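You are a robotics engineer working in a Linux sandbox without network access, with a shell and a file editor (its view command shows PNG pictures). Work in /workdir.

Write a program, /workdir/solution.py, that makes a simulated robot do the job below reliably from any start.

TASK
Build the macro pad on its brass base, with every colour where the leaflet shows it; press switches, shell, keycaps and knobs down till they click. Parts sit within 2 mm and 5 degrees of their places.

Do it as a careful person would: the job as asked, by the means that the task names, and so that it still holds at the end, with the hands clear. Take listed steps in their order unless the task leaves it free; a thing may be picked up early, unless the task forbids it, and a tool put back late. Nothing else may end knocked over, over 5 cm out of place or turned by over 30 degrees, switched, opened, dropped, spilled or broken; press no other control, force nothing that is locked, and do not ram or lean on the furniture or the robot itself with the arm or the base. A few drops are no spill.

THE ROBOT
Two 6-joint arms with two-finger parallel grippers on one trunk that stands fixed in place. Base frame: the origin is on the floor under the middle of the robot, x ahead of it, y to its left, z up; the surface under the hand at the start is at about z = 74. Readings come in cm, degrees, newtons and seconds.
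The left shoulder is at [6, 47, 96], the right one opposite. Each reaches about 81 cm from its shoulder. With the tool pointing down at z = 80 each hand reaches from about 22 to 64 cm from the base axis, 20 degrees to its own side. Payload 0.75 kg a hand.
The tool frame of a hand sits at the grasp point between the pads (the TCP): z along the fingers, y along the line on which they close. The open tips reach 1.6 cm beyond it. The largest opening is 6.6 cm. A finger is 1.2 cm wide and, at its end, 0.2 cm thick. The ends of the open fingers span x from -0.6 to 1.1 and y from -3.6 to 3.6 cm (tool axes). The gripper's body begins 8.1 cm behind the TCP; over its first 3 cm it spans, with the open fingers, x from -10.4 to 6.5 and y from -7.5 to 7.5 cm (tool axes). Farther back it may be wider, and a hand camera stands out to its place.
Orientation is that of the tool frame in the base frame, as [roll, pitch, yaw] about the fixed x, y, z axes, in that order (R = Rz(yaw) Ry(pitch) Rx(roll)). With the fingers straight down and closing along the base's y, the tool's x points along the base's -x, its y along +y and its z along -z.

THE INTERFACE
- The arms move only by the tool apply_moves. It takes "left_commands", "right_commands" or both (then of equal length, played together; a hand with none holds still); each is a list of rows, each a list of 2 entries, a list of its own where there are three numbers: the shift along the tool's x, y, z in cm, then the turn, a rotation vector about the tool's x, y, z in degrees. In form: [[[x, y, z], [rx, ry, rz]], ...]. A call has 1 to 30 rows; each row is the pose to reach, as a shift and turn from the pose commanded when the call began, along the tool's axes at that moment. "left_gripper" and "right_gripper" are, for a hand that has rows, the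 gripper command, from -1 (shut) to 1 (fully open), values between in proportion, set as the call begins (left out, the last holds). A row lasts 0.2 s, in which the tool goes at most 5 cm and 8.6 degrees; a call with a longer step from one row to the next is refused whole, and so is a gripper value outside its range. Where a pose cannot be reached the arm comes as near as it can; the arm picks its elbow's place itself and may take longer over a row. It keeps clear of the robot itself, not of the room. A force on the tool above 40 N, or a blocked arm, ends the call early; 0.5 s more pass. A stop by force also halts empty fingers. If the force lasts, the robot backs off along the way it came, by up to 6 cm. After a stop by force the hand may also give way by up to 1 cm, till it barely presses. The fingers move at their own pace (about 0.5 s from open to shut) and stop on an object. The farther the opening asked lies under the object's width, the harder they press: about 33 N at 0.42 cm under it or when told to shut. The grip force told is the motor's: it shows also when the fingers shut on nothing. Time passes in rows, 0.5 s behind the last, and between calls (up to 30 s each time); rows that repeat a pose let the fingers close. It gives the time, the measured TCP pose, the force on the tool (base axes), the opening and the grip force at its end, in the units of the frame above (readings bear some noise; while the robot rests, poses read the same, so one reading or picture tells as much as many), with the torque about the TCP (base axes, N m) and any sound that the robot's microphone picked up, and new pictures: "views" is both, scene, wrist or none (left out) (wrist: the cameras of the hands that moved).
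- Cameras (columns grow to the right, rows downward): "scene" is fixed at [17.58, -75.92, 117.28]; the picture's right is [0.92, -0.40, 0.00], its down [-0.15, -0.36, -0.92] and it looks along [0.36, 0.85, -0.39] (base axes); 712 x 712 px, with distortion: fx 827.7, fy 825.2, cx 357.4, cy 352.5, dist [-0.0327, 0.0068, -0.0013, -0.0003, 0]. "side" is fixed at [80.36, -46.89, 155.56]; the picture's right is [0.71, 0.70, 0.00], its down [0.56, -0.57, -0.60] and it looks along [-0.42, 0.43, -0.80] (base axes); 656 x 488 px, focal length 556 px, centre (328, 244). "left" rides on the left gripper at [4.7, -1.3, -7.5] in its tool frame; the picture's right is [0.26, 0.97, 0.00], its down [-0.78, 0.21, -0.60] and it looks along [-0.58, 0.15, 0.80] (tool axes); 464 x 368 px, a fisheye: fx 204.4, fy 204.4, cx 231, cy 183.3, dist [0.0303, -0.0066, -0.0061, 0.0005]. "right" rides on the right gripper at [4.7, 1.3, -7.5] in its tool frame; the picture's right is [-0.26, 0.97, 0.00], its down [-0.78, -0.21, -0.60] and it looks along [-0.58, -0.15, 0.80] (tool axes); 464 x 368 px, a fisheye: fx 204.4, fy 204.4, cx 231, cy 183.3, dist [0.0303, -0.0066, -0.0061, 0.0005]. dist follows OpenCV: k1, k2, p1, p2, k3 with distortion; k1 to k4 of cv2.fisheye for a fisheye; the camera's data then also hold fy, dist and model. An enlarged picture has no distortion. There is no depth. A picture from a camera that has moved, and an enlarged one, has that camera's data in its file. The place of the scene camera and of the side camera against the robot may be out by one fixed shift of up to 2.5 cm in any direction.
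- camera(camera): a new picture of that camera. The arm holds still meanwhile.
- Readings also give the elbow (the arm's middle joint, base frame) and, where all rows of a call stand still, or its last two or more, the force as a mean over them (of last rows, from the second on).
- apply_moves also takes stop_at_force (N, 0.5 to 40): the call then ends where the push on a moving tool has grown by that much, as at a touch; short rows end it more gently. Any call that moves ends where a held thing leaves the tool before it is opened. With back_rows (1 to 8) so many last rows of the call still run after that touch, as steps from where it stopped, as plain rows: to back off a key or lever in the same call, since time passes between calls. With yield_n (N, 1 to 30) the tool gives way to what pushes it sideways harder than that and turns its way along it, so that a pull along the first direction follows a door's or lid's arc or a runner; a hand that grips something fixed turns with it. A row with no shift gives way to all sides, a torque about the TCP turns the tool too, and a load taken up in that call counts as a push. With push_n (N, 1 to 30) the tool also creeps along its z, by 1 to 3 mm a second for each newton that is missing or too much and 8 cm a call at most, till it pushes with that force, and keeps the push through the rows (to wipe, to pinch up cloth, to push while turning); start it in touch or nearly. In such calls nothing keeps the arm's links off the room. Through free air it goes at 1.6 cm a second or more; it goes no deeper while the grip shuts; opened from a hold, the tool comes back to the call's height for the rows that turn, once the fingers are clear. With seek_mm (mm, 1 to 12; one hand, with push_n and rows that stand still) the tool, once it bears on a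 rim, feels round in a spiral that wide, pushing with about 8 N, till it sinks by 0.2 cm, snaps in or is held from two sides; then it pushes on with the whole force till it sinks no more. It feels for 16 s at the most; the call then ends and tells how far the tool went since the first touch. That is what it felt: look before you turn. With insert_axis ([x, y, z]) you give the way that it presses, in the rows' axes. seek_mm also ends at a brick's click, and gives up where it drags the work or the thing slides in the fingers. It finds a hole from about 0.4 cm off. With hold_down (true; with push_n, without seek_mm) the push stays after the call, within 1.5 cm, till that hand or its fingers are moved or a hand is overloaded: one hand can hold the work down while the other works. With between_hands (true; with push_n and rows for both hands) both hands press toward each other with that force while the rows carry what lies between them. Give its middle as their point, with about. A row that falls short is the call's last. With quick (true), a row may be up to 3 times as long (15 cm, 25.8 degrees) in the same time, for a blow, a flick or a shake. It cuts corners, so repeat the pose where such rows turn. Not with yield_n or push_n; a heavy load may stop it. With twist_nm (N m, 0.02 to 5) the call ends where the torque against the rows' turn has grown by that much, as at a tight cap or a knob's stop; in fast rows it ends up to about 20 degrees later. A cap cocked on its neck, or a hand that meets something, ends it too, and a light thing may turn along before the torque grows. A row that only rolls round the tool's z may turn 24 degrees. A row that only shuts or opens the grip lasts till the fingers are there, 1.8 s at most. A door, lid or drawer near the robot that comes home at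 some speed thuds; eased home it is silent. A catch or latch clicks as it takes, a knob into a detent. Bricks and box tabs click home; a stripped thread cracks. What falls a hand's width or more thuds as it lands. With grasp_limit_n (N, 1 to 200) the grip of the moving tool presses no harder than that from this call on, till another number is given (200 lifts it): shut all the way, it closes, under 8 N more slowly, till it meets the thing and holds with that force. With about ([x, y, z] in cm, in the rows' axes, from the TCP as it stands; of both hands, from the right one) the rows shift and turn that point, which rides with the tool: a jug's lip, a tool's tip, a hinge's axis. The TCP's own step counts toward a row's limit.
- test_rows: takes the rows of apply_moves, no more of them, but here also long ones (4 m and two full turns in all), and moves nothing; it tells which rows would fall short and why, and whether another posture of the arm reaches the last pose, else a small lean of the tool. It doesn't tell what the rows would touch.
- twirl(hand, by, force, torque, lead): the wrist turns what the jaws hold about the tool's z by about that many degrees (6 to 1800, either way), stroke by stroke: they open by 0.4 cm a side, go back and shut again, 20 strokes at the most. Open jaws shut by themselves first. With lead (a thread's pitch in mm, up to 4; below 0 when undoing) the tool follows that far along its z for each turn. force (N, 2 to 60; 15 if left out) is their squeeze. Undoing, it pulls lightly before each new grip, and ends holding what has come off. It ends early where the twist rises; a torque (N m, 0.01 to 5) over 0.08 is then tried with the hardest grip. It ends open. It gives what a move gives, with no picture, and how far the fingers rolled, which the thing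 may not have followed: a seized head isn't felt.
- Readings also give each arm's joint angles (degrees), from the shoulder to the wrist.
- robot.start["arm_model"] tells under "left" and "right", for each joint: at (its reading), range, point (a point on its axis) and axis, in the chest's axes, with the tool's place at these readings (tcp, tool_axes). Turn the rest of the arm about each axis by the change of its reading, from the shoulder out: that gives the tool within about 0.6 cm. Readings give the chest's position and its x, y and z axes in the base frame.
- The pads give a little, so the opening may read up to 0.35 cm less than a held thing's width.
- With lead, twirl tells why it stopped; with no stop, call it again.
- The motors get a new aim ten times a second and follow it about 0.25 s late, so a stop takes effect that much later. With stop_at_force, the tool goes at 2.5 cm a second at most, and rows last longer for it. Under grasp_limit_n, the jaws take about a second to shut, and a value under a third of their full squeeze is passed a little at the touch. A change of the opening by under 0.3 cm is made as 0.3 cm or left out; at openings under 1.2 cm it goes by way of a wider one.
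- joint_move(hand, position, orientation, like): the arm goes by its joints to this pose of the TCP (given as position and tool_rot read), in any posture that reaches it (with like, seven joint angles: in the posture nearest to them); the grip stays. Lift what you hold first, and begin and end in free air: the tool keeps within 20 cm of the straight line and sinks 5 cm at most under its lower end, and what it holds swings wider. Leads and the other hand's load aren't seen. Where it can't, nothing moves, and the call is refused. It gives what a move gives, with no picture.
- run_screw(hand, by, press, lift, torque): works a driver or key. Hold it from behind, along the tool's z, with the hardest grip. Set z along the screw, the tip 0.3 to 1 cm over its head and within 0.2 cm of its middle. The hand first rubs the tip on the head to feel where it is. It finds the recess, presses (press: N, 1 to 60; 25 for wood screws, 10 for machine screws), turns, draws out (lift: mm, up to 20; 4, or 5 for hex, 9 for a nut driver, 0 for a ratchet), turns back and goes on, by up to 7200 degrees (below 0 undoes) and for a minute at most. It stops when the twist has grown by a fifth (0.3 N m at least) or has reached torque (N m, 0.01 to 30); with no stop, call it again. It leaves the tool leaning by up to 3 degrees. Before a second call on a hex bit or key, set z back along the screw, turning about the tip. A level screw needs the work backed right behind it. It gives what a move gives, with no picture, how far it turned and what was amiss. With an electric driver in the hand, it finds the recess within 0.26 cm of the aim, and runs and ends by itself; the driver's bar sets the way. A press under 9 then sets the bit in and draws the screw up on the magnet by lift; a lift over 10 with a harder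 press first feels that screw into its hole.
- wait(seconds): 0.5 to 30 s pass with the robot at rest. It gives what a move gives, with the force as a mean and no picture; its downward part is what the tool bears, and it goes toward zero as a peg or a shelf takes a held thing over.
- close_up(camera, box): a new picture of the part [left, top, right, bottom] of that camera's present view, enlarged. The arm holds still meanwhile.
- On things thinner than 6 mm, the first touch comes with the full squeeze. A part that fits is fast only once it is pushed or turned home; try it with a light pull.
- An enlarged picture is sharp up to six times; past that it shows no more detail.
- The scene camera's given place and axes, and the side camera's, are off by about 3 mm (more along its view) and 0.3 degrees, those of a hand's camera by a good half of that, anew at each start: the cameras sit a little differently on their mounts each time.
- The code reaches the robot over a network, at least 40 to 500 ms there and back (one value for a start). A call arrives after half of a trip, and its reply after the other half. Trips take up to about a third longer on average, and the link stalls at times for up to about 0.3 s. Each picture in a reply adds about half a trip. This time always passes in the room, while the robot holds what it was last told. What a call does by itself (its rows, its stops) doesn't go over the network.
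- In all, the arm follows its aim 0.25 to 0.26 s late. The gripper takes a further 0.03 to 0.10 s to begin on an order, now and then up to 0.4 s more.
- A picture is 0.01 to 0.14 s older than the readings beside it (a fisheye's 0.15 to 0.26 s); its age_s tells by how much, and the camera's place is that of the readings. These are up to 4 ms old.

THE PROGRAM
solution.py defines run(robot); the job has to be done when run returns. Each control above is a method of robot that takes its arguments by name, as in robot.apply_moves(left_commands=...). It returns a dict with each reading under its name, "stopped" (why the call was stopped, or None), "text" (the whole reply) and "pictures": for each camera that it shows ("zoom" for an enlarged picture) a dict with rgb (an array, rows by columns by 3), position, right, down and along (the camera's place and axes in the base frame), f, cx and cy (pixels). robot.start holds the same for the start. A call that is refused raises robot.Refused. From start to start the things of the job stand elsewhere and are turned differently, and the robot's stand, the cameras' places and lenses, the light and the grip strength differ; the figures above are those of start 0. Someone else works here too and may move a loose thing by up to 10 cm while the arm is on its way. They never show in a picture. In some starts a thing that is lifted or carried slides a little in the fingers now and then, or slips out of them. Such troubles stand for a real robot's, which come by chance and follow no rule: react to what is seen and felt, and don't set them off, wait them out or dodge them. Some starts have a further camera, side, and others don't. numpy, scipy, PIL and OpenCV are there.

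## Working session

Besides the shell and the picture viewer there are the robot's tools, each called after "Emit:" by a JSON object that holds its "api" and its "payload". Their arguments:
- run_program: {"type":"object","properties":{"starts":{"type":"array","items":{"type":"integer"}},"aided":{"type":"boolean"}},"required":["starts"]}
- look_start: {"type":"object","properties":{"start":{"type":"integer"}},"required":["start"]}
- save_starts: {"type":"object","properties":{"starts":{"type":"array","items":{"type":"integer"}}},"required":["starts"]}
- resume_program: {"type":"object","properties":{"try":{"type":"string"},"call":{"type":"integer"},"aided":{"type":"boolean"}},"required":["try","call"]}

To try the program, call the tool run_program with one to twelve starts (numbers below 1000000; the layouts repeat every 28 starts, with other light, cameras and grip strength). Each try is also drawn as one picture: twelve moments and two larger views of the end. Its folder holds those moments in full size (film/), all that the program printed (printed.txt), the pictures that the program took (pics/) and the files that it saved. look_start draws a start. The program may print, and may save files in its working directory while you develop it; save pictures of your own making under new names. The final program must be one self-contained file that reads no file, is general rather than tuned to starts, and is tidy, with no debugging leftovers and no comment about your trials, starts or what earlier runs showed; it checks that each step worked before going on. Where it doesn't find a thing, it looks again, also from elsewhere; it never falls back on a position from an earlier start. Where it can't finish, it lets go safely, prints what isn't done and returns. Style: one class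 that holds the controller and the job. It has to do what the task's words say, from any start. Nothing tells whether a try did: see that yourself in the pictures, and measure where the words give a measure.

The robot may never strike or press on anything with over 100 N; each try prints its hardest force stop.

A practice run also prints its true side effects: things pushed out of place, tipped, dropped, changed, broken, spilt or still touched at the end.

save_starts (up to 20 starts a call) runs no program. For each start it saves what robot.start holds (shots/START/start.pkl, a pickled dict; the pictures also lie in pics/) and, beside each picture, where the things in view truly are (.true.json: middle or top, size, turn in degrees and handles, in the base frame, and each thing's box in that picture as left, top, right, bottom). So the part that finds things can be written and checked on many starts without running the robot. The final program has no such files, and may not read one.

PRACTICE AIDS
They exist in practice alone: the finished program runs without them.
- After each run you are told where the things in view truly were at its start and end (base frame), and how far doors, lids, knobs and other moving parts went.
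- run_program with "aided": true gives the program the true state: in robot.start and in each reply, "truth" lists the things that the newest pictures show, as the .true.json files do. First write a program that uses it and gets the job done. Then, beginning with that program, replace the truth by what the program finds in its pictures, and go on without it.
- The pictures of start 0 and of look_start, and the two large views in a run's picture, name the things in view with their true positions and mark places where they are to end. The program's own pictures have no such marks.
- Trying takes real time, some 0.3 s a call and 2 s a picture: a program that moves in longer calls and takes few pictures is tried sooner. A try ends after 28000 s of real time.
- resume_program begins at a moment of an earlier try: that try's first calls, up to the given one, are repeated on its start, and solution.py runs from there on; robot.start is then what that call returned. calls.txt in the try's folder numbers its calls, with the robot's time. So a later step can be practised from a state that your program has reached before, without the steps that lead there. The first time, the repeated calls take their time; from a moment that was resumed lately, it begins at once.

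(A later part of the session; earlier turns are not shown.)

```bash
cd /workdir && sed -n 1,420p src/40_builder.py
```

```text
# ---------------------------------------------------------------- the job

TABLE = 74.0
TRAVEL = TABLE + 8.5
WORKPLACE = frame((28.4, -2.5, TABLE), (0, 0, -90))         # both hands reach the pad here, pointing down
LOOKOUTS = [(x, y) for x in (30, 43, 55) for y in (-6, 10, 25, 40)]     # of the left hand; the right one mirrors them
TIP = np.array([0.385, 0.0, 1.52])                          # middle of the fingertips in the tool frame
OPEN = 6.6
WRIST = 20.0                                                # how far the wrist lies behind the tool
REACH = 57.3                                                # farthest that a wrist works from its shoulder
TIPPINGS = [(0, 0, 0), (20, 0, 0), (-20, 0, 0), (0, 20, 0), (0, -20, 0)]
LEANS = (-30, -15, 0, 20, 45)                               # as far as the gripper's body stays off the table
UPRIGHT = 45                                                # a part that is tilted by more has tumbled
SURE = 0.47                                                 # the least score of a fit that finds a thing anew
TRIES = 8
AIM = frame((0.035, -0.04, 0))                              # a small part slides away from the shoulder on a rim
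BODY = [(x, y, -6.9) for x in np.linspace(-10.4, 6.5, 7) for y in np.linspace(-7.5, 7.5, 6)]    # of the gripper

# A joint comes to rest this far (degrees) behind its command: the middle and half the width of its friction band.
LAG = np.array([-0.06, -1.15, -0.3, 0.0, 0.0, 0.0])
BAND = np.array([0.11, 1.25, 0.3, 0.15, 0.27, 0.2])
SAG = np.array([0, 0.028, 0, 0, 0, 0])                      # more for each centimetre that the arm stretches out
SHAKE = np.array([0.4, 0, 0, 0.8, 1.0, 0.8])
STIR = np.array([[0.55, 0, 0, 0, 0, 0], [0, 0, 0, 0, 1.2, 0]])
STIFFNESS = np.array([4.3, 4.3, 4.3, 2.1, 2.1, 2.1])        # N m per degree
SHOULDER, ELBOW, BEND, SPIN = 1, 2, 4, 5
PRECISION = np.array([0.015, 0.015, 0.2, 0.7, 0.7, 0.3])    # how nearly a fine step should meet its pose

Trouble = RuntimeError


def grasp(tips, turn, lean=0):
    """Tool pose with the fingertips at a point, the camera's side at a yaw, and the wrist leaning to that side."""
    return frame(tips, (0, 0, turn)) @ frame(turn=(0, lean, 0)) @ DOWN @ frame(-TIP)


def tipped(thing, pose, turn):
    """A pose turned about the thing's middle."""
    middle = frame((0, 0, thing.top / 2))
    return pose @ middle @ frame(turn=turn) @ inv(middle)


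def relabelled(part, pose):
    """A pose in which a part looks the same, with its x axis uppermost, or along the pad's if it stands upright."""
    spin = np.degrees(np.arctan2(pose[2, 1], pose[2, 0])) if tilt_of(pose) > 10 else yaw_of(WORKPLACE) - yaw_of(pose)
    return pose @ frame(turn=(0, 0, part.period * np.round(spin / part.period) if part.period else spin))


def better(fit_a, fit_b, factor):
    return fit_a.ok and fit_a.score > fit_b.score + 0.02 and (fit_a.evidence > factor * fit_b.evidence or not fit_b.ok)


def stance(thing, grip):
    """The pose that a thing takes in a grip: the fingers turn a small one flat to their faces."""
    slope = np.degrees(np.arcsin((thing.pose @ grip)[2, 1]))
    return tipped(thing, thing.pose, -thing.small * slope * unit(np.cross(grip[:3, 1], thing.pose[2, :3])))


def covers(thing, places, margin=0.0):
    """Whether places lie within a margin of a thing's outline, seen from above."""
    if thing.pose is None:
        return np.False_
    return (np.abs(apply(inv(levelled(thing.pose, 0)), places)[..., :2]) < np.add(thing.half, margin)).all(-1)


class PadBuilder:
    """Drags the base to where both hands reach it, builds the pad there, and puts pad and trays back.

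    One Kalman filter holds the places of all things and the error of each hand's readings. As that error
    changes with posture, the filter also remembers what it was when the working hand last stood over the pad.
    """

    def __init__(self, robot):
        self.robot = robot
        self.left, self.right = self.hands = [self.new_hand(name) for name in ("left", "right")]
        self.things = things_of_the_job()
        self.pad, self.case_tray, self.key_tray, *self.parts = self.things
        self.trays = self.case_tray, self.key_tray
        self.at_pad = SimpleNamespace(hand=None, error=np.zeros(6), looked=None)
        for k, item in enumerate([*self.hands, self.at_pad, *self.things]):
            item.block = slice(6 * k, 6 * k + 6)
        self.doubt = np.kron(np.eye(3 + len(self.things)), doubt_of(0.5, 3))
        self.mating = None
        self.popped = 0
        self.read(robot.start)

    # ------------------------------------------------------------ readings and frames

    def new_hand(self, name):
        start = self.robot.start
        tool, eye = tool_of(start, name), view_of(start["pictures"][name])
        return SimpleNamespace(name=name, side=1 if name == "left" else -1, chain=chain_of(start, name),
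                               command=tool, rest=np.zeros(6), friction=0.7, eye=eye, lens=inv(tool) @ eye.T,
                               mount=inv(tool) @ eye.T, error=np.zeros(6), looked=tool, white=None,
                               adrift=True, berth=1.0, held=None, grip=None, hold=None, source=None)

    def read(self, reply):
        for hand in self.hands:
            hand.tool = tool_of(reply, hand.name)
            joints = np.array(reply[hand.name + "_joint angles"])[JOINTS]
            exact = backward(hand.chain, hand.tool, joints)
            hand.joints = joints if exact is None else exact
            hand.opening = reply[hand.name + "_gripper_width"]
        self.listen(" ".join(line for line in reply["text"].splitlines() if line.startswith("heard")))

    def listen(self, sounds):
        """Notes the click of the part that is being fitted, and counts parts that popped loose and owe another."""
        for sound in re.findall("snap|click|pop", sounds):
            if sound == "pop":
                self.popped += 1
            elif self.mating and self.mating.button and not self.mating.clicked:
                self.mating.clicked = True
            else:
                self.popped = max(self.popped - 1, 0)

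    def call(self, control, **arguments):
        try:
            reply = getattr(self.robot, control)(**arguments)
        except self.robot.Refused as refusal:
            raise Trouble(f"{control} was refused: {refusal}") from refusal
        if "left_position" in reply:
            self.read(reply)
        return reply

    def other(self, hand):
        return self.right if hand is self.left else self.left

    def hand_for(self, thing):
        return self.right if thing.small or thing is self.key_tray else self.left

    @staticmethod
    def bearing(hand, p):
        out = p - hand.chain.points[SHOULDER]
        return frame(turn=(0, 0, np.degrees(np.arctan2(out[1], out[0]))))

    def corrected(self, hand, T, sign=1):
        """Where the tool truly is when it reads T; with sign -1, what it reads when it truly is at T."""
        out = frame(turn=apply(self.bearing(hand, T[:3, 3]), sign * hand.error[3:])) @ T
        out[:3, 3] = T[:3, 3] + sign * hand.error[:3]
        return out

    def where(self, hand):
        return self.corrected(hand, hand.tool)

    def posture(self, hand, goal):
        """Joint angles that put the tool truly at a pose, or None if it is out of reach."""
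        goal = self.corrected(hand, goal, -1)
        waist = yaw_of(self.bearing(hand, goal[:3, 3]))
        spin = wrap(waist + 180 - yaw_of(goal))
        joints = backward(hand.chain, goal, np.array([-hand.side * waist, 30, 80, 0, 70, -hand.side * spin]))
        low, high = hand.chain.limits.T
        return joints if joints is not None and (low + 2 < joints).all() and (joints < high - 2).all() else None

    def reaches(self, hand, goal):
        """Whether a hand can work at a pose, with room left for corrections."""
        if apart(apply(goal, (0, 0, -WRIST)), hand.chain.points[SHOULDER]) > REACH:
            return False
        joints = self.posture(hand, goal)
        return joints is not None and abs(joints[SPIN]) < 165 and joints[BEND] > 15 and self.keeps_clear(hand, goal)

    def keeps_clear(self, hand, goal):
        """Whether the arm stays off the robot's own body at a pose, and a little nearer."""
        if min(goal[0, 3], apply(goal, (0, 0, -WRIST))[0]) > 26 + hand.berth:
            return True
        nearer = -hand.berth * unit(np.array([*goal[:2, 3], 0]))
        rows = rows_for(hand.command, [shifted(self.corrected(hand, goal, -1), nearer)])
        return "no clear posture" not in self.call("test_rows", **{hand.name + "_commands": rows})["text"]

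    # ------------------------------------------------------------ moving

    def send(self, hand, aims, opening=None, rest=2, **options):
        """Leads the commanded pose through a list of joint angles, and lets the arm come to rest."""
        path, last = [], hand.command
        for aim in aims:
            T = forward(hand.chain, np.clip(aim, *(hand.chain.limits + (0.3, -0.3)).T))[0]
            n = steps_for(last, T, 4.8, 8.3)
            path += [between(last, T, i / n) for i in range(1, n)] + [T]
            last = T
        path += [last] * rest
        if opening is not None:
            options[hand.name + "_gripper"] = float(np.clip(2 * opening / OPEN - 1, -1, 1))
        while path:
            options[hand.name + "_commands"] = rows_for(hand.command, path[:30])
            reply = self.call("apply_moves", **options)
            hand.command, path = path[:30][-1], path[30:]
            if reply["stopped"] or "out of reach" in reply["text"]:
                hand.command, hand.adrift = hand.tool, True
                hand.berth += 0.7 * (not reply["stopped"])
                raise Trouble(reply["stopped"] or f"the {hand.name} hand fell short")

    def slack(self, hand):
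        """How far each joint's command leads it, from the middle of its friction band."""
        aim = backward(hand.chain, hand.command, hand.joints)
        return np.zeros(6) if aim is None else aim - hand.joints - LAG

    def follow(self, hand, path, **options):
        """Runs through joint angles, commanding each joint ahead by its friction and its sag."""
        def sag(joints):
            return SAG * (apart(forward(hand.chain, joints)[0][:3, 3], hand.chain.points[SHOULDER]) - 33)

        way, aims = (self.slack(hand) + sag(hand.joints)) / BAND, []
        for last, joints in zip([hand.joints] + path, path):
            way = np.clip(way + (joints - last) / 0.05, -1, 1)
            aims.append(joints + LAG + way * BAND - sag(joints))
        self.send(hand, aims, **options)

    def line(self, hand, goal, step=2.0, **options):
        """Moves the tool straight to a pose, `step` cm at a time."""
        start, goal = hand.tool, self.corrected(hand, goal, -1)
        n, path = steps_for(start, goal, step, 3 * step), [hand.joints]
        for i in range(n):
            path.append(backward(hand.chain, between(start, goal, (i + 1) / n), path[-1]))
            if path[-1] is None:
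                raise Trouble("a place is out of reach")
        self.follow(hand, path[1:], **options)

    def lowest(self, hand, tool):
        """The least height at which the tool may pass a place. A part is carried low, so that it can't fall far."""
        if not hand.held:
            return TRAVEL
        points = apply(tool, np.vstack([apply(hand.grip, hand.held.form.edges[::7, :3]), BODY, TIP]))
        tops = [covers(thing, points, 2.5) * (thing.pose[2, 3] + thing.top)
                for thing in (self.pad, *self.trays, *self.lying()) if thing.pose is not None]
        return tool[2, 3] + 1.2 + (np.max(tops, 0).clip(TABLE + 1.2) - points[:, 2]).max()

    def swing(self, hand, goal, **options):
        """Moves the tool to a pose by its joints, starting and ending gently and not dipping on the way."""
        end = self.posture(hand, goal)
        if end is None:
            raise Trouble("a place is out of reach")
        n = int(np.ceil(np.max(np.abs(end - hand.joints) / (2.5, 2.5, 4, 5, 5, 5)))) + 1
        shares = (1 - np.cos(np.pi * np.arange(n + 1) / n)) / 2
        path = [hand.joints + share * (end - hand.joints) for share in shares]
        poses = np.array([forward(hand.chain, joints)[0] for joints in path])
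        places = poses[:, :3, 3]
        if hand.held:
            least = [places[0, 2], *(self.lowest(hand, T) - hand.error[2] for T in poses[1:-1]), places[-1, 2]]
            places[1:-1, 2] = (least - 0.5 * np.linalg.norm(places[1:-1, None, :2] - places[:, :2], axis=2)).max(1)
        else:
            places[:, 2] = np.maximum(places[:, 2], np.interp(shares, (0, 1), places[[0, -1], 2]))
        exact = [backward(hand.chain, T, joints) for T, joints in zip(poses, path)]
        self.follow(hand, [rough if joints is None else joints for joints, rough in zip(exact, path)][1:], **options)

    def rise(self, hand, by, step=0.7):
        """Goes straight up, or up and toward the shoulder where the arm is too stretched for that."""
        goal = shifted(self.where(hand), (0, 0, by))
        if self.posture(hand, goal) is None:
            goal = shifted(goal, apply(self.bearing(hand, goal[:3, 3]), (-0.4 * by, 0, 0)))
        self.line(hand, goal, step)

    def lift(self, hand):
        """Rises clear of everything round the tool."""
        for more in (0, 0.5, 1):
            short = self.lowest(hand, self.where(hand)) - self.where(hand)[2, 3]
            if short > 0.45:
                self.rise(hand, short + more, 1.5)

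    def travel(self, hand, goal, **options):
        """Goes to a pose over the top of everything."""
        self.lift(hand)
        extra = max(self.lowest(hand, goal) - goal[2, 3], 0)
        self.swing(hand, shifted(goal, (0, 0, extra)), **options)
        if extra > 0.6:
            self.line(hand, goal, 1.5)

    def jump(self, hand, goal):
        """Goes to a pose in free air by the robot's own joint move, which also sets the commanded pose anew."""
        joints = self.posture(hand, goal)
        joints = hand.joints if joints is None else joints
        goal = forward(hand.chain, joints + LAG)[0]
        angles = Rotation.from_matrix(goal[:3, :3]).as_euler("xyz", degrees=True)
        self.call("joint_move", hand=hand.name, position=goal[:3, 3].tolist(), orientation=angles.tolist(),
                  like=np.insert(joints, 2, 0).tolist())
        hand.command, hand.adrift = goal, False

    @staticmethod
    def parking(hand):
        return grasp((31, 33 * hand.side, TABLE + 17), 90 * hand.side)

    def park(self, hand):
        if np.linalg.norm(gap(hand.tool, self.parking(hand))[:3]) > 4:
            self.travel(hand, self.parking(hand))

    def fingers(self, hand, opening, **options):
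        self.send(hand, [], opening=opening, rest=4, **options)

    def creep(self, hand, miss, shake=1.0):
        """Moves the tips one small step, never upward.

        The sticky elbow stays if it can, and a fading shake frees the wrist. Each step also tells how far
        the command must lead the shoulder to overcome its friction.
        """
        tool, rates = forward(hand.chain, hand.joints)
        rates[:3] += np.radians(np.cross(rates[3:].T, tool[:3, :3] @ TIP)).T
        miss, rates = miss / PRECISION, rates / PRECISION[:, None]
        step = step_without(ELBOW, rates, miss)
        if np.abs(miss - rates @ step).max() > 2:
            step = np.linalg.lstsq(rates, miss, rcond=None)[0]
        if step[SHOULDER] < -0.1:
            step = step_without(SHOULDER, rates, miss)
        slack = np.where(SHAKE * shake > 0, hand.rest, self.slack(hand))
        if step[SHOULDER] > 0.05:
            slack[SHOULDER] = max(slack[SHOULDER], hand.friction - 0.15)
        else:
            step[SHOULDER], slack[SHOULDER] = 0, min(slack[SHOULDER], hand.friction - 0.4)
        before, aim = hand.joints, hand.joints + LAG + slack + step
        self.send(hand, [aim + SHAKE * shake * share for share in (1, -0.7, 0.4, 0)], rest=1)
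        slack = self.slack(hand)
        hand.rest += 0.3 * (shake == 1) * np.clip(slack - hand.rest, -0.35, 0.35)
        if hand.joints[SHOULDER] - before[SHOULDER] > 0.2:
            hand.friction += 0.15 * np.clip(slack[SHOULDER] - hand.friction, -0.3, 0.3)

    def miss(self, hand, goal):
        """Shift and turn that would take the fingertips to where they are with the tool at a pose."""
        return gap(self.where(hand) @ frame(TIP), goal @ frame(TIP))

    def lower(self, hand, goal, height=0.0, within=0.05, shake=1.0, step=0.3):
        """Lets the tool down to a height over a pose, or till it bears on something. Gives the height reached."""
        stalls = trims = 0
        for _ in range(25):
            miss = self.miss(hand, goal)
            above = -miss[2] - height
            trims += above < 0.08
            if stalls >= 2 or trims > 4 or (above < 0.08 and np.hypot(*miss[:2]) < within):
                break
            drop = np.clip(above, 0, max(step, above / 2 * (shake == 1))) * (above > 0.08)
            z = hand.tool[2, 3]
            self.creep(hand, np.r_[0.9 * miss[:2], -drop, 0.7 * miss[3:]], shake)
            stalls = (stalls + 1) * (drop > 0 and z - hand.tool[2, 3] < 0.25 * drop)
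        return -self.miss(hand, goal)[2]

    def align(self, hand, goal, height, within, sag):
        """Lowers the tool, and comes down anew whenever it ends up aside, or lower than it may sag."""
        for attempt in range(5):
            if attempt:
                self.rise(hand, 1.2)
            over = self.lower(hand, goal, height, within) - height
            if over > 0.3 or (over > -sag and np.hypot(*self.miss(hand, goal)[:2]) < within + 0.04):
                break
        return over

    def stir(self, hand, size):
        """Leads the tool round in small circles while it bears on something, so that a part finds its hole."""
        aim = hand.joints + LAG + self.slack(hand)
        angles = np.linspace(0, 6 * np.pi, 25)[1:-1]
        circles = size * np.sin(angles / 6) ** 0.5 * (np.cos(angles), np.sin(angles))
        self.send(hand, [*(aim + circles.T @ STIR), aim])

    def bear(self, hand, force):
        """Pushes straight down from where the tool is: each joint is led ahead by its share of the load."""
        give = -np.degrees(forward(hand.chain, hand.joints)[1][2]) / 100 * force / STIFFNESS
        slack = self.slack(hand)
        lead = give + BAND * np.sign(give) * (np.abs(give) > 0.05)
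        self.send(hand, [hand.joints + LAG + slack + (lead - slack) * share for share in (1 / 3, 2 / 3, 1)])

    def relax(self, hand):
        """Leads every joint to where it stands, so that the tool presses on nothing."""
        self.send(hand, [hand.joints + LAG])

    # ------------------------------------------------------------ measuring

    def picture(self, hand, box=None):
        """A view from a hand's camera, whole or enlarged, set at the camera's true place."""
        if box is None:
            view = view_of(self.call("camera", camera=hand.name)["pictures"][hand.name])
        else:
            view = view_of(self.call("close_up", camera=hand.name, box=[float(b) for b in box])["pictures"]["zoom"])
        view.reading = view.T @ inv(hand.lens)
        view.T = self.corrected(hand, view.reading) @ hand.mount
        return view

    def in_the_way(self, hand, thing=None):
        """What may hide a thing, with a margin: the hand's fingers, what they hold, and large parts that lie about."""
        tool = self.where(hand)
        others = [(grown(finger_shape(max(hand.opening - 0.1, 0)), 0.03), tool)]
        if hand.held:
            others.append((grown(hand.held.form, 0.25 if not hand.held.small else 0.1), tool @ hand.grip))
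        if thing is not None and not thing.rest:
            others += [(grown(part.form, 0.5), part.pose) for part in self.lying() if not part.small]
        return others

    def lying(self):
        """The parts that lie loose in known places."""
        return [part for part in self.parts if part.known and all(part is not hand.held for hand in self.hands)]

    def close_ups(self, hand, form, pose, others, margin, most=3):
        """Enlarged views that together show what the camera can see of a shape."""
        eye = hand.eye
        eye.T = self.where(hand) @ hand.mount
        pixels = seen_edges(eye, form, pose, others, 1.0).pixels
        if len(pixels) < 8:
            return []
        spare = margin * eye.f[0] / np.linalg.norm(pose[:3, 3] - eye.T[:3, 3])
        along = pixels[:, np.argmax(np.ptp(pixels, axis=0))]
        count = int(min(most, np.ceil(np.ptp(along) / 130)))
        share = np.minimum((along - along.min()) / np.ptp(along) * count, count - 1).astype(int)
        size, views = np.array(eye.rgb.shape[1::-1]), []
        for k in np.unique(share):
            low, high = pixels[share == k].min(0), pixels[share == k].max(0)
            half = np.clip((high - low).max() / 2 + spare, 39, 110)
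            middle = np.clip((low + high) / 2, half, size - half)
            views.append(self.picture(hand, np.r_[middle - half, middle + half]))
        return views

    def match(self, hand, thing, views, guesses, doubt, others):
        """The best fit of a thing to views from some guesses; `ok` tells whether its shape and colour are there."""
        fits = [fit(views, thing.form, guess, doubt, others, seed) for seed, guess in enumerate(guesses)]
        if max(f.score for f in fits) < thing.good + (0.1 if thing.small else 0.2):
            fits += [fit(views, thing.form, guesses[0], doubt, others, seed) for seed in (21, 22)]
        found = max(fits, key=lambda f: f.evidence)
        found.ok = found.score > thing.good
        if found.ok and thing.small:
            colours = [each.colour for each in self.things if each.kind == thing.kind]
            found.ok = colour_seen(views, thing, found.pose, hand.white, others, colours) == thing.colour
        if not thing.period:
            found.pose = found.pose @ frame(turn=(0, 0, -yaw_of(inv(guesses[0]) @ found.pose)))
        return found

    def suppose(self, thing, pose, shift, turn):
        """Forgets what was known of a thing's place, for a new guess that may be off by about these amounts."""
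```

```bash
cd /workdir && sed -n 420,780p src/40_builder.py
```

```text
        """Forgets what was known of a thing's place, for a new guess that may be off by about these amounts."""
        thing.pose = pose
        self.doubt[thing.block] = self.doubt[:, thing.block] = 0
        self.doubt[thing.block, thing.block] = doubt_of(shift, turn)

    def loosen(self, thing, shift, turn):
        """Allows for a thing having slid by about these amounts."""
        self.doubt[thing.block, thing.block] += doubt_of((shift, shift, 0), (0, 0, turn))

    def expect(self, hand, thing):
        """How all errors bear on where a hand's camera sees a thing, and the covariance of that."""
        way = gap(hand.looked, hand.tool)
        way = np.linalg.norm(way[:3]) + np.linalg.norm(way[3:5]) + abs(way[5]) / 10
        self.doubt[hand.block, hand.block] += doubt_of(0.018, 0.08) * way
        hand.looked, p = hand.tool, self.where(hand)[:3, 3]
        effect = np.zeros((6, len(self.doubt)))
        effect[:, thing.block] = np.eye(6)
        effect[:, hand.block] = -lever(inv(thing.pose) @ frame(p))
        effect[:, hand.block][:, 3:] = effect[:, hand.block][:, 3:] @ self.bearing(hand, p)[:3, :3]
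        glimpse = hand.held is not None and not hand.held.small
        noise = doubt_of(0.25, 1) if thing in self.trays else doubt_of(0.08, 0.6) if glimpse else doubt_of(0.02, 0.15)
        return effect, effect @ self.doubt @ effect.T + noise

    def learn(self, hand, thing, found):
        """Shares what a fit has shown between the hand's error and the places of the things."""
        effect, doubt = self.expect(hand, thing)
        gain = self.doubt @ effect.T @ np.linalg.inv(doubt)
        change = gain @ change_of(inv(thing.pose) @ found.pose)
        self.doubt -= gain @ (doubt - found.doubt) @ gain.T
        for each in *self.hands, self.at_pad:
            each.error += change[each.block]
        for each in self.things:
            if each.pose is not None:
                each.pose = each.pose @ frame(*change[each.block].reshape(2, 3))

    def copy_error(self, source, target):
        """Hands on an estimate of a hand's error with all that is known about it."""
        target.error, target.looked = source.error.copy(), source.looked
        self.doubt[target.block] = self.doubt[source.block]
        self.doubt[:, target.block] = self.doubt[:, source.block]

    def measure(self, hand, thing, wary=True):
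        """Looks closely at a thing where it should be. Tells whether it is there.

        A wary look also allows for a surprise: the thing shifted or tipped, or one key mistaken for the next.
        """
        (effect, doubt), others = self.expect(hand, thing), self.in_the_way(hand, thing)
        margin = 0.4 + 0.5 * wary + 2.5 * np.sqrt(doubt[:2, :2].max())
        views = self.close_ups(hand, thing.form, thing.pose, others, margin)
        found = self.match(hand, thing, views, [thing.pose], doubt, others)
        if wary and thing.small:
            guesses = [tipped(thing, found.pose, turn) for turn in TIPPINGS]
            wide = self.match(hand, thing, views, guesses, doubt_of(0.25, (4, 4, 2)), others)
            if better(wide, found, 1.04):
                found = wide
                self.suppose(thing, found.pose, 5, 30)
        elif wary:
            loose, surprise = thing.rest > 0, np.zeros_like(self.doubt)
            surprise[hand.block, hand.block] = doubt_of(0.15, 0.8)
            surprise[thing.block, thing.block] = doubt_of((0.5, 0.5, 0.2 * loose), (3 * loose, 0.7 * loose, 2))
            steps = (0,) if thing in self.trays else (0, -PITCH, PITCH)
            guesses = [pose @ frame((x, 0, 0)) for pose in (found.pose, thing.pose) for x in steps]
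            wide = self.match(hand, thing, views, guesses, doubt + effect @ surprise @ effect.T, others)
            if better(wide, found, 1.15):
                found = wide
                self.doubt += surprise
        if found.ok:
            self.learn(hand, thing, found)
        return found.ok

    def insist(self, hand, thing, wary=True):
        thing.known = self.measure(hand, thing, wary)
        if not thing.known:
            raise Trouble(f"the {thing.name} isn't where it was")

    def retrace(self, hand, part):
        """Seeks a small part a little aside of its place, as the readings are far out when the tool leans."""
        others = self.in_the_way(hand)
        views = self.close_ups(hand, part.form, part.pose, others, 3)
        guesses = [shifted(part.pose, by) for by in level_grid(0, 2.5, 0.6).reshape(-1, 3)]
        rough = self.match(hand, part, views, guesses, doubt_of(0.25, 3), others)
        if rough.ok:
            lean = tilt_of(hand.tool @ DOWN)
            self.doubt[hand.block, hand.block] += doubt_of((lean / 20, lean / 20, lean / 60), lean / 15)
            self.loosen(part, 0.5, 3)
            self.learn(hand, part, rough)

    def measure_grip(self, hand):
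        """Finds how the held part sits in the fingers, between which it may have slid or swung."""
        tool, part = self.where(hand), hand.held
        others = self.in_the_way(hand)[:1]
        views = self.close_ups(hand, part.form, tool @ hand.grip, others, 0.7, 2)
        for view in views:
            view.T = tool @ hand.mount
        found = self.match(hand, part, views, [tool @ hand.grip], doubt_of((0.15, 0.1, 0.2), (1.3, 2, 1.3)), others)
        if found.score < part.good + 0.08:
            swung = [tool @ frame(TIP, (0, by, 0)) @ frame(-TIP) @ hand.grip for by in (0, -12, 12, -24, 24)]
            wide = self.match(hand, part, views, swung, doubt_of((0.4, 0.1, 0.4), (2, 6, 2)), others)
            found = wide if wide.score > found.score + 0.04 else found
        if not found.ok:
            raise Trouble(f"the {part.name} doesn't sit in the fingers as it should")
        hand.grip = inv(tool) @ found.pose

    def find_fingers(self, hand):
        """Learns how the camera sits on the hand from the outline of the fingers."""
        self.fingers(hand, 3.0)
        view = self.picture(hand, (140, 90, 324, 274))
        found = fit([view], finger_shape(hand.opening), view.T @ inv(hand.mount), doubt_of(0.2, 0.2))
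        if found.score > 0.35:
            hand.mount = inv(found.pose) @ view.T

    # ------------------------------------------------------------ finding

    def look_out(self, hand, middle, distance=32):
        """A whole view with a point of the table in the part that the fingers leave free, if the arm gets there."""
        for lean in (10, 20, 30, 40):
            goal = self.bearing(hand, middle) @ grasp((0, 0, 0), 180, lean)
            goal[:3, 3] = middle - goal[:3, :3] @ (hand.mount[:3, 3] + (-distance / 8, 0, distance))
            joints = self.posture(hand, goal)
            if joints is not None and joints[ELBOW] > 25 and self.keeps_clear(hand, goal):
                self.park(self.other(hand))
                self.travel(hand, goal, opening=None if hand.held else OPEN)
                view = self.picture(hand)
                hand.white = table_tone(view, middle, self.in_the_way(hand))
                return view
        return None

    def footing(self, thing, p):
        """How high above the table a thing would lie at a place."""
        if thing.rest and covers(self.pad, p):
            return thing.seat
        on_tray = any(tray.pose is None or covers(tray, p) for tray in self.trays)
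        return thing.rest if on_tray else min(thing.rest, 0.2)

    def confirm(self, hand, thing, guess):
        """Checks a sighting in enlarged views, every way round that the thing may lie, and notes its place."""
        def suppose(pose):
            stands = not thing.rest
            tilt = 0.05 if stands else 1 if thing.small else 3
            self.suppose(thing, levelled(pose, guess[2, 3]), (5, 5, 0.02 if stands else 0.5), (tilt, tilt, 10))

        ray = guess[:3, 3] - (self.where(hand) @ hand.mount)[:3, 3]
        guess = shifted(guess, ray / ray[2] * (TABLE + self.footing(thing, guess[:3, 3]) - guess[2, 3]))
        suppose(guess)
        prior, others = self.expect(hand, thing)[1], self.in_the_way(hand, thing)
        views = self.close_ups(hand, thing.form, guess, others, 1.5)
        turns = {self.case_tray.kind: (0, 90), "board": (0, 180), "plate": (0, 180), "shell": (0, 180)}
        fits = []
        for turn in turns.get(thing.kind, (0,)):
            pose = guess @ frame(turn=(0, 0, turn))
            if thing is self.pad or 0 < thing.period < 360:
                period = min(thing.period, 180)
                pose = pose @ frame(turn=(0, 0, period * np.round(wrap(yaw_of(WORKPLACE) - yaw_of(pose)) / period)))
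            elif not thing.period:
                pose = frame(pose[:3, 3], (0, 0, yaw_of(self.key_tray.pose if self.key_tray.known else WORKPLACE)))
            ray = apply(inv(pose), hand.eye.T[:3, 3])
            aside = 1.0 if thing in self.trays else 0.3
            doubt = doubt_of((aside, aside, 0.05), (*np.sqrt(prior.diagonal()[3:5]), 6 if thing.small else 2))
            doubt[:3, :3] += np.outer(ray, ray) / ray[2] ** 2 * prior[2, 2]
            fits.append(self.match(hand, thing, views, [pose], doubt, others))
        found = max(fits, key=lambda f: f.score)
        found.ok &= found.score > SURE
        if found.ok:
            suppose(found.pose)
            self.learn(hand, thing, found)
        return found.ok

    def look_around(self, hand, near):
        """Gives views, each with its middle: one round a point, and then one from each lookout, the nearest first."""
        lookouts = sorted([(x, hand.side * y) for x, y in LOOKOUTS], key=lambda p: apart(p, near))
        for middle in [np.array([*p[:2], TABLE]) for p in [near] + lookouts]:
            view = self.look_out(hand, middle)
            if view is not None:
                yield view, middle

    def search(self, hand, things, near):
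        """Looks for things that lie the right way up."""
        if all(thing.known for thing in things):
            return
        for view, middle in self.look_around(hand, near):
            seen = [(score, thing, inv(view.T) @ pose) for thing in things if not thing.known
                    for score, pose in sightings(view, thing, middle, hand.white, self.in_the_way(hand))]
            for _, thing, pose in sorted(seen, key=lambda sighting: (sighting[1] in self.trays, -sighting[0])):
                pose, last = self.corrected(hand, view.reading) @ hand.mount @ pose, thing.pose
                if not thing.known and not (thing.rest and self.lying_at(pose, thing.small)):
                    thing.known = self.confirm(hand, thing, pose)
                    thing.pose = thing.pose if thing.known else last
            if all(thing.known for thing in things):
                return

    def lying_at(self, pose, small):
        """The small or large parts that are held to lie at a place."""
        return [part for part in self.lying() if part.small == small and apart(part.pose[:3, 3], pose[:3, 3]) < 1.2]

    def room(self, points, thing):
        """About how far points keep off the table, and off all known things but one."""
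        around = [each for each in (self.pad, *self.trays, *self.lying()) if each.known and each is not thing]
        gaps = [clearance(each.form, apply(inv(each.pose), points)) for each in around]
        return min([points[:, 2].min() - TABLE] + gaps)

    def examine(self, hand, part, sighting):
        """Tries a small part on all its sides against a sighting. Notes its place, unless that is some other part's."""
        eye, others = (self.where(hand) @ hand.mount)[:3, 3], self.in_the_way(hand)
        ray = apply(sighting, (0, 0, part.face)) - eye
        middles = [eye + ray / ray[2] * (TABLE + height - eye[2]) for height in np.arange(5.5, 0.5, -0.2)]
        middle = next((p for p in middles if self.room(p - [(0, 0, 0.6)], part) < 0), middles[-1])
        views = self.close_ups(hand, part.form, frame(middle - (0, 0, part.top / 2)), others, 1.2)
        guess = relabelled(part, fit_anyhow(views, part, middle, ray, others).pose)
        found = self.match(hand, part, views, [guess], doubt_of(0.2, 3), others)
        crown = apply(found.pose, [(0, 0, part.top / 2)]) + (0, 0, 0.6)
        if not found.ok or found.score < SURE or not shown(hand.eye, crown, [(self.pad.form, self.pad.pose)])[1].all():
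            return
        fitted = [(each, self.pad.pose @ each.place) for each in self.things if each.small and each not in self.parts]
        for rival, pose in fitted + [(each, each.pose) for each in self.lying() if each.small]:
            if apart(pose[:3, 3], middle) < 1.8:
                centre = middle - ray / ray[2] * (middle[2] - pose[2, 3] - rival.top / 2)
                guess = frame((*centre[:2], pose[2, 3]), turn_of(pose))
                other = self.match(hand, rival, views, [guess], doubt_of(0.3, 3), others)
                if other.ok and other.score > SURE and 1.5 * other.evidence > found.evidence:
                    return
        for mistaken in self.lying_at(found.pose, True):
            mistaken.known = False
        self.suppose(part, found.pose, 5, 30)
        self.learn(hand, part, found)
        part.known = True

    def track_down(self, hand, part, near):
        """Looks for a small part however it lies, going close to each spot of its colour."""
        visited = []
        for view, middle in self.look_around(hand, near):
            for _, pose in sightings(view, part, middle, hand.white, self.in_the_way(hand)):
                spot = np.array([*pose[:2, 3], TABLE])
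                close = all(apart(spot, p) > 1.5 for p in visited) and self.look_out(hand, spot, 18)
                if close:
                    visited.append(spot)
                    for _, sighting in sightings(close, part, spot, hand.white, self.in_the_way(hand), 2, 2.5):
                        self.examine(hand, part, sighting)
                        if part.known:
                            return

    def find(self, hand, thing):
        """Makes sure that a thing's place is known."""
        near = (50, 20 * hand.side * (thing is not self.pad)) if thing.pose is None else thing.pose[:3, 3]
        if thing is self.pad and not thing.known:
            self.at_pad.hand = None
        for seeker in hand, self.other(hand):
            if not thing.known and not (seeker.held and seeker is not hand):
                if thing.small:
                    self.track_down(seeker, thing, near)
                else:
                    self.search(seeker, [thing], near)
        if not thing.known:
            raise Trouble(f"the {thing.name} is nowhere to be seen")

    # ------------------------------------------------------------ gripping

    def holds(self, hand, thing):
        """The ways to hold a thing, each as a cost, the tool's pose in the thing's frame and the width gripped."""
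        turn, hy = 90 + 90 * hand.side, thing.half[1]
        if thing is self.pad:
            return [(0.04 * along + lean / 250, grasp((-hand.side * along, 0, thing.tips), turn, lean), 2 * hy)
                    for along in (0, 2, 4, 7) for lean in (0, 10, 18, 26)]
        if thing in self.trays:
            rim = [(0.02 * abs(x), grasp((x, 0.15 - hy, thing.tips), turn), 0.3) for x in range(-8, 9)]
            rails = [(0.1 + 0.002 * abs(y), grasp((x, y, thing.tips), -90), 0.6) for x in (-5, 5) for y in range(-9, 5)]
            return rim + rails * (thing is self.case_tray)
        if thing.small:
            return [(0.3 * higher + abs(wrap(spin)) / 600, grasp((0, 0, thing.tips + higher), spin), 2 * hy)
                    for spin in range(0, 360, thing.period or 30) for higher in (0, 0.2, 0.35)
                    if tilt_of(thing.pose) < UPRIGHT]
        return [(0.01 * abs(along) + 0.3 * higher + flip / 9000,
                 grasp((along, 0, thing.tips + higher), turn + flip), 2 * hy)
                for along in (0, -1.5, 1.5, -3, 3) for higher in (0, 0.2, 0.35) for flip in (0, 180)]

    @staticmethod
    def rescues(part):
        """Holds from above on a small part however it lies, the cheaper the nearer they let it be turned to upright."""
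        holds = []
        for spin in range(0, 360, part.period or 30):
            middle = frame((0, 0, part.top / 2), (0, 0, spin))
            up = (part.pose @ middle)[2]
            tilt = np.degrees(np.arctan2(-up[0], up[2]))
            for lean in LEANS:
                left = min(abs(wrap(tilt + end - lean)) for end in LEANS)
                holds += [(max(left, 25) / 200 + abs(lean) / 1000 + 0.3 * higher,
                           middle @ frame(turn=(0, -tilt, 0)) @ grasp((0, 0, higher - 0.3), 0, lean), 2 * part.half[1])
                          for higher in (0, 0.2)]
        return holds

    def choose_hold(self, hand, thing, holds, goal=None):
        """The hold that leaves the hand most clear of other things, within reach here and at a goal, or None."""
        sunk = thing.small * min(self.room(apply(thing.pose, thing.form.edges[::5, :3]), thing), 0)
        ranked = []
        for cost, grip, width in holds:
            opening, slope = min(width + (1.2 if width > 1 else 2.2), OPEN), abs((thing.pose @ grip)[2, 1])
            tips = [TIP + (x * (0.5 + 0.35 * up), side * y, -up) for x in (-1, 0, 1) for side in (-1, 1)
                    for up in (0, 0.8, 1.6, 2.4)
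                    for y in np.linspace(width / 2 + 0.1, opening / 2 + 0.2 + 0.45 * up, 4)]
            if slope < 0.6:
                points = apply(stance(thing, grip) @ grip, tips + BODY) - (0, 0, sunk)
                clear = min(self.room(points, thing), 0.25 if width > 1 else 1.0)
                ranked.append(SimpleNamespace(cost=cost + slope - clear, grip=grip, width=width, opening=opening))
        for hold in sorted(ranked, key=lambda hold: hold.cost):
            poses = [stance(thing, hold.grip)] + ([] if thing.small else [goal])
            if all(self.reaches(hand, pose @ hold.grip) for pose in poses):
                return hold
        return None

    def seize(self, hand, thing, hold):
        """Brings the fingers round a thing, looking at it twice on the way down, and shuts them."""
        def goal(height=0.0):
            return shifted(stance(thing, hold.grip) @ hold.grip, (0, 0, height))

        if hold is None:
            raise Trouble(f"the {thing.name} is out of reach")
        clear, tray = max(thing.top - thing.tips, 0), thing in self.trays
        self.park(self.other(hand))
        self.travel(hand, goal(clear + 2.5 + 6 * tray), opening=hold.opening)
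        self.loosen(thing, 0.2, 0.5)
        if not self.measure(hand, thing):
            if thing.small:
                self.retrace(hand, thing)
                self.line(hand, goal(clear + 2.5), 0.6)
            self.insist(hand, thing)
        if tray or apart(self.where(hand)[:3, 3], goal()[:3, 3]) > 0.5:
            self.line(hand, goal(clear + 2), 0.6)
        self.lower(hand, goal(), clear + 0.6, 0.2)
        if not tray:
            self.insist(hand, thing, wary=tilt_of(thing.pose) > UPRIGHT)
        if self.align(hand, goal(), 0, 0.08, 0.15) > 0.4:
            raise Trouble(f"the fingers don't get round the {thing.name}")
        self.fingers(hand, 0, grasp_limit_n=thing.squeeze)
        if not max(hold.width - 0.4, 0.1) < hand.opening < hold.width + 0.15:
            thing.known = False
            raise Trouble(f"the grip on the {thing.name} missed")
        spin = thing.small * np.degrees(np.arctan2(hold.grip[0, 1], -hold.grip[1, 1]))
        hand.held, hand.hold = thing, hold
        hand.grip = inv(self.where(hand)) @ stance(thing, hold.grip) @ frame(turn=(0, 0, spin))
        if hand.source is None or not covers(self.pad, thing.pose[:3, 3]):
            hand.source = hand.tool @ hand.grip

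    def let_go(self, hand):
        """Opens the fingers round what they hold, and lifts them clear."""
        self.relax(hand)
        thing, hand.held = hand.held, None
        pose = self.where(hand) @ hand.grip
        if thing.rest:
            self.suppose(thing, pose, 0.2, 2)
        else:
            self.suppose(thing, levelled(pose, TABLE), (0.3, 0.3, 0.02), (0.05, 0.05, 1.5))
        self.fingers(hand, min(hand.hold.opening, hand.hold.width + 0.9))
        self.rise(hand, 3)

    def drag(self, hand, thing, stops):
        """Slides the pad or a tray through level poses, with all that lies on it, and looks at it there."""
        self.seize(hand, thing, self.choose_hold(hand, thing, self.holds(hand, thing), stops[-1]))
        thing.home = thing.pose if thing.home is None else thing.home
        riders = [(part, inv(thing.pose) @ part.pose) for part in self.lying() if covers(thing, part.pose[:3, 3])]
        try:
            for stop in stops:
                self.line(hand, shifted(stop, (0, 0, 0.05)) @ inv(hand.grip), 0.9)
```

```bash
cd /workdir && sed -n 780,1109p src/40_builder.py
```

```text
                self.line(hand, shifted(stop, (0, 0, 0.05)) @ inv(hand.grip), 0.9)
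            beyond = shifted(stop, (*gap(self.where(hand) @ hand.grip, stop)[:2], 0.05)) @ inv(hand.grip)
            if self.posture(hand, beyond) is not None:
                self.line(hand, beyond, 0.5)
        finally:
            thing.known = False
            self.let_go(hand)
            for part, place in riders:
                self.suppose(part, thing.pose @ place, 0.4, 2)
        if thing in self.trays:
            self.rise(hand, 6, 1.5)
        self.insist(hand, thing)

    # ------------------------------------------------------------ bringing things within reach

    def move_pad(self, goal):
        """Drags the pad to a pose, passing between the trays only straight toward or away from the robot."""
        near, far = sorted((self.pad.pose[:3, 3], goal[:3, 3]), key=lambda p: p[0])
        corner = frame((near[0] + 3, far[1], TABLE), turn_of(goal))
        hand = min(self.hands, key=lambda each: (each.held is not None,
                                                 apart(far, each.chain.points[SHOULDER]) - each.side))
        self.at_pad.hand = None
        self.drag(hand, self.pad, [corner, goal] if far[0] > corner[0, 3] else [goal])

    def haul(self, tray, goal):
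        """Drags a tray to a pose, and finds the parts on it before and after."""
        hand = self.hand_for(tray)
        self.search(hand, [part for part in self.parts if self.hand_for(part) is hand], tray.pose[:3, 3])
        riders = [part for part in self.lying() if covers(tray, part.pose[:3, 3])]
        try:
            self.drag(hand, tray, [goal])
        finally:
            for part in riders:
                part.known = False
        self.search(hand, riders, tray.pose[:3, 3])

    def bring_near(self, hand, part):
        """Hauls the tray under a part toward the robot till the hand reaches all that lies on it."""
        tray = self.key_tray if part.small else self.case_tray
        self.find(hand, tray)
        if not covers(tray, part.pose[:3, 3]):
            return
        way = unit(np.array([-1.0, -(tray is self.key_tray), 0]))
        places = [each.pose[:3, 3] for each in self.lying() if covers(tray, each.pose[:3, 3])]
        for length in np.arange(2, 16, 0.5):
            if max(apart(p + length * way, hand.chain.points[SHOULDER]) for p in places) < REACH - 1.5:
                break
        self.haul(tray, shifted(tray.pose, length * way))

    def landing(self, hand):
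        """A tool pose that sets the held part on the bare table, leaning so that the part is nearest to upright."""
        part = hand.held
        lean = min(LEANS, key=lambda lean: max(tilt_of(grasp((0, 0, 0), 0, lean) @ hand.grip), 15) + abs(lean) / 100)
        spots = [np.array([x, y, TABLE + 0.5]) for x in range(25, 42, 2) for y in range(-40, 0, 2)]
        for spot in sorted(spots, key=lambda p: apart(p, hand.tool[:3, 3])):
            if not any(covers(thing, spot, 4) for thing in (self.pad, *self.trays, *self.lying())):
                for turn in sorted(range(0, 360, 20), key=lambda turn: abs(wrap(turn - yaw_of(hand.tool)))):
                    goals = [grasp(spot, turn, each) for each in (lean, LEANS[0], LEANS[-1])]
                    if all(self.reaches(hand, goal) and self.room(apply(goal, BODY), part) > 0.3 for goal in goals):
                        foot = apply(goals[0] @ hand.grip, part.form.edges[:, :3])[:, 2].min()
                        return shifted(goals[0], (0, 0, TABLE - foot))
        raise Trouble(f"there is no room to set the {part.name} down")

    def fetch(self, hand, part):
        """Moves a small part that has tumbled or strayed to the bare table, and turns it toward upright on the way."""
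        self.seize(hand, part, self.choose_hold(hand, part, self.rescues(part)))
        hand.source = None
        self.put_down(hand)
        if self.at_pad.hand is hand:
            self.copy_error(self.at_pad, hand)

    def ready_pad(self, hand):
        """Sees to it that both hands reach the pad, and that this one has had a good look at it."""
        if hand.held and not hand.held.small and not (self.pad.known and self.at_pad.hand is hand):
            self.put_down(hand)
        self.find(hand, self.pad)
        if not all(self.reaches(self.hand_for(part), self.over(part, (0, 0, part.tips))) for part in self.parts):
            self.move_pad(WORKPLACE)
        if self.at_pad.hand is not hand:
            self.park(self.other(hand))
            for height in (9, 4):
                goal = self.pad.pose @ grasp((0, 0, self.pad.top + height), 90 + 90 * hand.side)
                self.travel(hand, goal, opening=None if hand.held else OPEN)
                self.insist(hand, self.pad)
            self.at_pad.hand = hand
            self.copy_error(hand, self.at_pad)

    # ------------------------------------------------------------ building

    def over(self, part, tips):
        """Tool pose with the fingertips at a point of a part that is in its place."""
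        return self.pad.pose @ part.place @ grasp(tips, 90 + 90 * self.hand_for(part).side)

    def pick(self, hand, part):
        def hold():
            self.find(hand, part)
            return self.choose_hold(hand, part, self.holds(hand, part), WORKPLACE @ part.place)

        far = hold() is None or (part.small and apart(part.pose[:3, 3], hand.chain.points[SHOULDER]) > REACH - 0.6)
        if far and tilt_of(part.pose) < UPRIGHT:
            self.bring_near(hand, part)
        for _ in range(4):
            if part.small and hold() is None:
                self.fetch(hand, part)
        self.seize(hand, part, hold())
        self.lift(hand)
        self.measure_grip(hand)

    @staticmethod
    def overreach(hand):
        """How much farther down the held part the fingertips are than they should be."""
        return hand.held.tips - apply(inv(hand.grip), TIP)[2]

    def insert(self, hand, part):
        """Carries the held part over its place on the pad and lets it down as far as it slides."""
        def goal(height=0.0):
            return shifted(self.pad.pose @ aim @ inv(hand.grip), (0, 0, height))

        aim = AIM @ part.place if part.small else part.place
        self.park(self.other(hand))
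        self.copy_error(self.at_pad, hand)
        self.travel(hand, goal(part.entry + 2.3) if part.small else goal(3.7) @ frame((0, 4.5 * hand.side, 0)))
        self.measure_grip(hand)
        self.insist(hand, self.pad)
        if apart(self.where(hand)[:3, 3], goal()[:3, 3]) > 0.8:
            self.line(hand, goal(4.5), 0.6)
        if not part.small:
            self.align(hand, goal(), 3.0, 0.1, 0.5)
        self.lower(hand, goal(), part.entry + 0.9, 0.12)
        self.measure_grip(hand)
        self.measure(hand, self.pad, wary=False)
        self.align(hand, goal(), part.entry + 0.1, 0.04, 0.25)
        for size in (0, 1, 1.6):
            if size:
                self.stir(hand, size)
                self.measure_grip(hand)
                self.loosen(self.pad, 0.25, 1.2)
                if part.small:
                    self.measure(hand, self.pad, wary=False)
            height = self.lower(hand, goal(), 0.15 * (part.kind == "switch"), 0.2, 0.5, 0.16 if part.small else 0.4)
            aside = np.hypot(*gap(self.where(hand) @ hand.grip, self.pad.pose @ part.place)[:2])
            if height < part.free + np.clip(self.overreach(hand), 0, 0.15) and aside < 0.24:
                return
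        raise Trouble(f"the {part.name} doesn't slide into its place")

    def press(self, hand, part, most):
        """Presses ever harder till the part has clicked, and so has any that popped loose."""
        for force in range(8, most + 1, 6):
            if not part.clicked or self.popped:
                self.bear(hand, force)

    def tap(self, hand, part):
        """Presses a part that lies in its place with the shut fingertips."""
        self.mating, goal = part, self.over(part, part.button)
        if np.linalg.norm(gap(self.where(hand), shifted(goal, (0, 0, 2)))[:3]) > 1:
            self.line(hand, shifted(goal, (0, 0, 2)), 0.6)
        self.fingers(hand, 0, grasp_limit_n=200)
        self.lower(hand, goal, 0.55)
        self.lower(hand, goal, 0, 0.2)
        self.press(hand, part, 20)
        self.relax(hand)
        self.rise(hand, 3)

    def sits(self, hand, part):
        """Looks at the pad and at a part on it. Tells whether the part lies in its place, pressed home or not."""
        part.known = False
        self.loosen(self.pad, 0.15, 0.7)
        bare, self.pad.form = self.pad.form, shape(self.pad.form, moved(part.form, part.place))
        try:
            whole = self.measure(hand, self.pad, wary=False)
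        finally:
            self.pad.form = bare
        part.known = self.measure(hand, part)
        if self.at_pad.hand is hand:
            self.copy_error(hand, self.at_pad)
        return part.known and self.in_place(part, part.pose) and (whole or part.small)

    def in_place(self, part, pose, within=0.2):
        off = inv(self.pad.pose @ part.place) @ pose
        straight = tilt_of(off) < (7 if part.small else 2.5) and (abs(yaw_of(off)) < 5 or not part.period)
        return straight and np.hypot(*off[:2, 3]) < within and off[2, 3] < 0.45

    def lies_ready(self, hand, part):
        """Whether a part that isn't held lies in its place already."""
        self.find(hand, part)
        if apart(part.pose[:3, 3], (self.pad.pose @ part.place)[:3, 3]) > 1:
            return False
        self.travel(hand, self.over(part, (0, 0, part.top + 2)), opening=OPEN)
        return self.sits(hand, part)

    def lay(self, hand, part):
        """Takes a part and lays it in its place. It is pressed in the same go, unless the fingers are in its way."""
        if not hand.held and covers(self.pad, part.pose[:3, 3]):
            self.pick(hand, part)
        self.ready_pad(hand)
        if not hand.held:
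            self.pick(hand, part)
        if self.overreach(hand) > 0.35 or tilt_of(DOWN @ hand.grip) > 25:
            self.put_down(hand)
            raise Trouble(f"the {part.name} was gripped too low or askew")
        self.mating = part
        self.insert(hand, part)
        if part.kind != "switch":
            self.press(hand, part, 20 if part.button else 8)
        if part.button and not part.clicked:
            self.measure_grip(hand)
            if not self.in_place(part, self.where(hand) @ hand.grip, 0.26):
                raise Trouble(f"the {part.name} doesn't go down")
        self.let_go(hand)
        if not self.sits(hand, part) and not part.clicked:
            raise Trouble(f"the {part.name} doesn't lie in its place")

    def assemble(self, part):
        """Puts a part in its place on the pad, and presses it till it clicks if it is one that does."""
        hand = self.hand_for(part)
        if not part.clicked and (hand.held or not self.lies_ready(hand, part)):
            self.lay(hand, part)
        if part.button and not part.clicked:
            self.tap(hand, part)
        if part.button and not part.clicked:
            raise Trouble(f"the {part.name} hasn't clicked")
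        self.pad.form = shape(self.pad.form, moved(part.form, part.place))
        if not part.small:
            self.pad.colour, self.pad.face = part.colour, part.seat + part.face
        self.pad.top = max(self.pad.top, part.seat + part.top)
        self.parts.remove(part)
        part.known = False

    def secure(self):
        """Presses the fitted parts anew till all that popped loose have clicked back. A keycap presses its switch."""
        for part in self.things:
            if self.popped and part.clicked and part.kind != "switch":
                hand = self.hand_for(part)
                self.ready_pad(hand)
                self.park(self.other(hand))
                self.copy_error(self.at_pad, hand)
                self.travel(hand, self.over(part, (0, 0, self.pad.top - part.seat + 2)), opening=OPEN)
                self.insist(hand, self.pad)
                self.tap(hand, part)

    # ------------------------------------------------------------ the whole job

    def put_down(self, hand):
        """Lays the held part back where it was taken from, or else on the bare table."""
        part, source, hand.source = hand.held, hand.source, None
        goal = None if source is None else self.corrected(hand, source @ inv(hand.grip))
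        if goal is None or not self.reaches(hand, shifted(goal, apply(self.bearing(hand, goal[:3, 3]), (-1, 0, 0)))):
            goal = self.landing(hand)
        self.travel(hand, shifted(goal, (0, 0, 2.5)))
        self.align(hand, goal, 0.8, 0.05, 0.3)
        self.lower(hand, goal, 0, 0.2)
        self.let_go(hand)
        part.known = False

    def recover(self, keep=False):
        """Gets both hands into free air after a mishap. A part that is still held is kept or laid back."""
        for hand in self.hands:
            thing = hand.held
            if thing and (thing.clicked or not thing.rest or hand.opening < hand.hold.width - 0.4):
                self.let_go(hand)
                thing.known = False
            elif self.where(hand)[2, 3] < TRAVEL - 1:
                self.relax(hand)
                if not thing:
                    self.fingers(hand, min(hand.opening + 1, OPEN))
            self.lift(hand)
            if hand.adrift:
                self.jump(hand, self.where(hand))
            if hand.held and not keep:
                self.put_down(hand)

    def persist(self, step, *arguments):
        """Tries a step till it works, with a fresh grip on every other try. Tells whether it did."""
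        for attempt in range(TRIES):
            try:
                if attempt:
                    self.recover(keep=attempt % 2 == 1)
                step(*arguments)
                return True
            except Exception as trouble:
                print(f"Try {attempt + 1}: {trouble}.")
        if step != self.recover:
            self.persist(self.recover)
        return False

    def wake(self):
        """Brings each hand to its own side, the one that is farther over first."""
        for hand in sorted(self.hands, key=lambda hand: -hand.side * hand.tool[1, 3]):
            self.jump(hand, self.parking(hand))
            self.find_fingers(hand)

    def survey(self):
        self.find(self.left, self.pad)
        for hand, tray in zip(self.hands, self.trays):
            parts = [part for part in self.parts if self.hand_for(part) is hand]
            self.search(hand, parts + [tray], self.pad.pose[:3, 3] + (3, 26 * hand.side, 0))
            tray.home = tray.pose

    def put_back(self, thing):
        """Sees to it that the pad or a tray stands where it was found."""
        def astray():
            off = inv(thing.home) @ thing.pose
            return np.hypot(*off[:2, 3]) > 2.5 or abs(yaw_of(off)) > 15

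        if thing.home is None:
            return
        thing.known &= thing is self.pad
        self.find(self.hand_for(thing), thing)
        if astray() and thing is self.pad:
            self.move_pad(thing.home)
        elif astray():
            self.haul(thing, thing.home)
        if astray():
            raise Trouble(f"the {thing.name} isn't back in its place")

    def run(self):
        going = self.persist(self.wake) and self.persist(self.survey)
        while going and self.parts:
            going = self.persist(self.assemble, self.parts[0])
        undone = [f"fitting the {part.name}" for part in self.parts]
        undone += [f"putting the {tray.name} back" for tray in self.trays if not self.persist(self.put_back, tray)]
        for _ in range(2):
            self.persist(self.secure)
            back = self.persist(self.put_back, self.pad)
            if not self.popped:
                break
        undone += ["putting the pad back"] * (not back) + ["pressing back a part that popped loose"] * (self.popped > 0)
        for hand in self.hands:
            self.persist(self.park, hand)
        print("Not done: " + ", ".join(undone) + "." if undone else "The macro pad is built.")
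```

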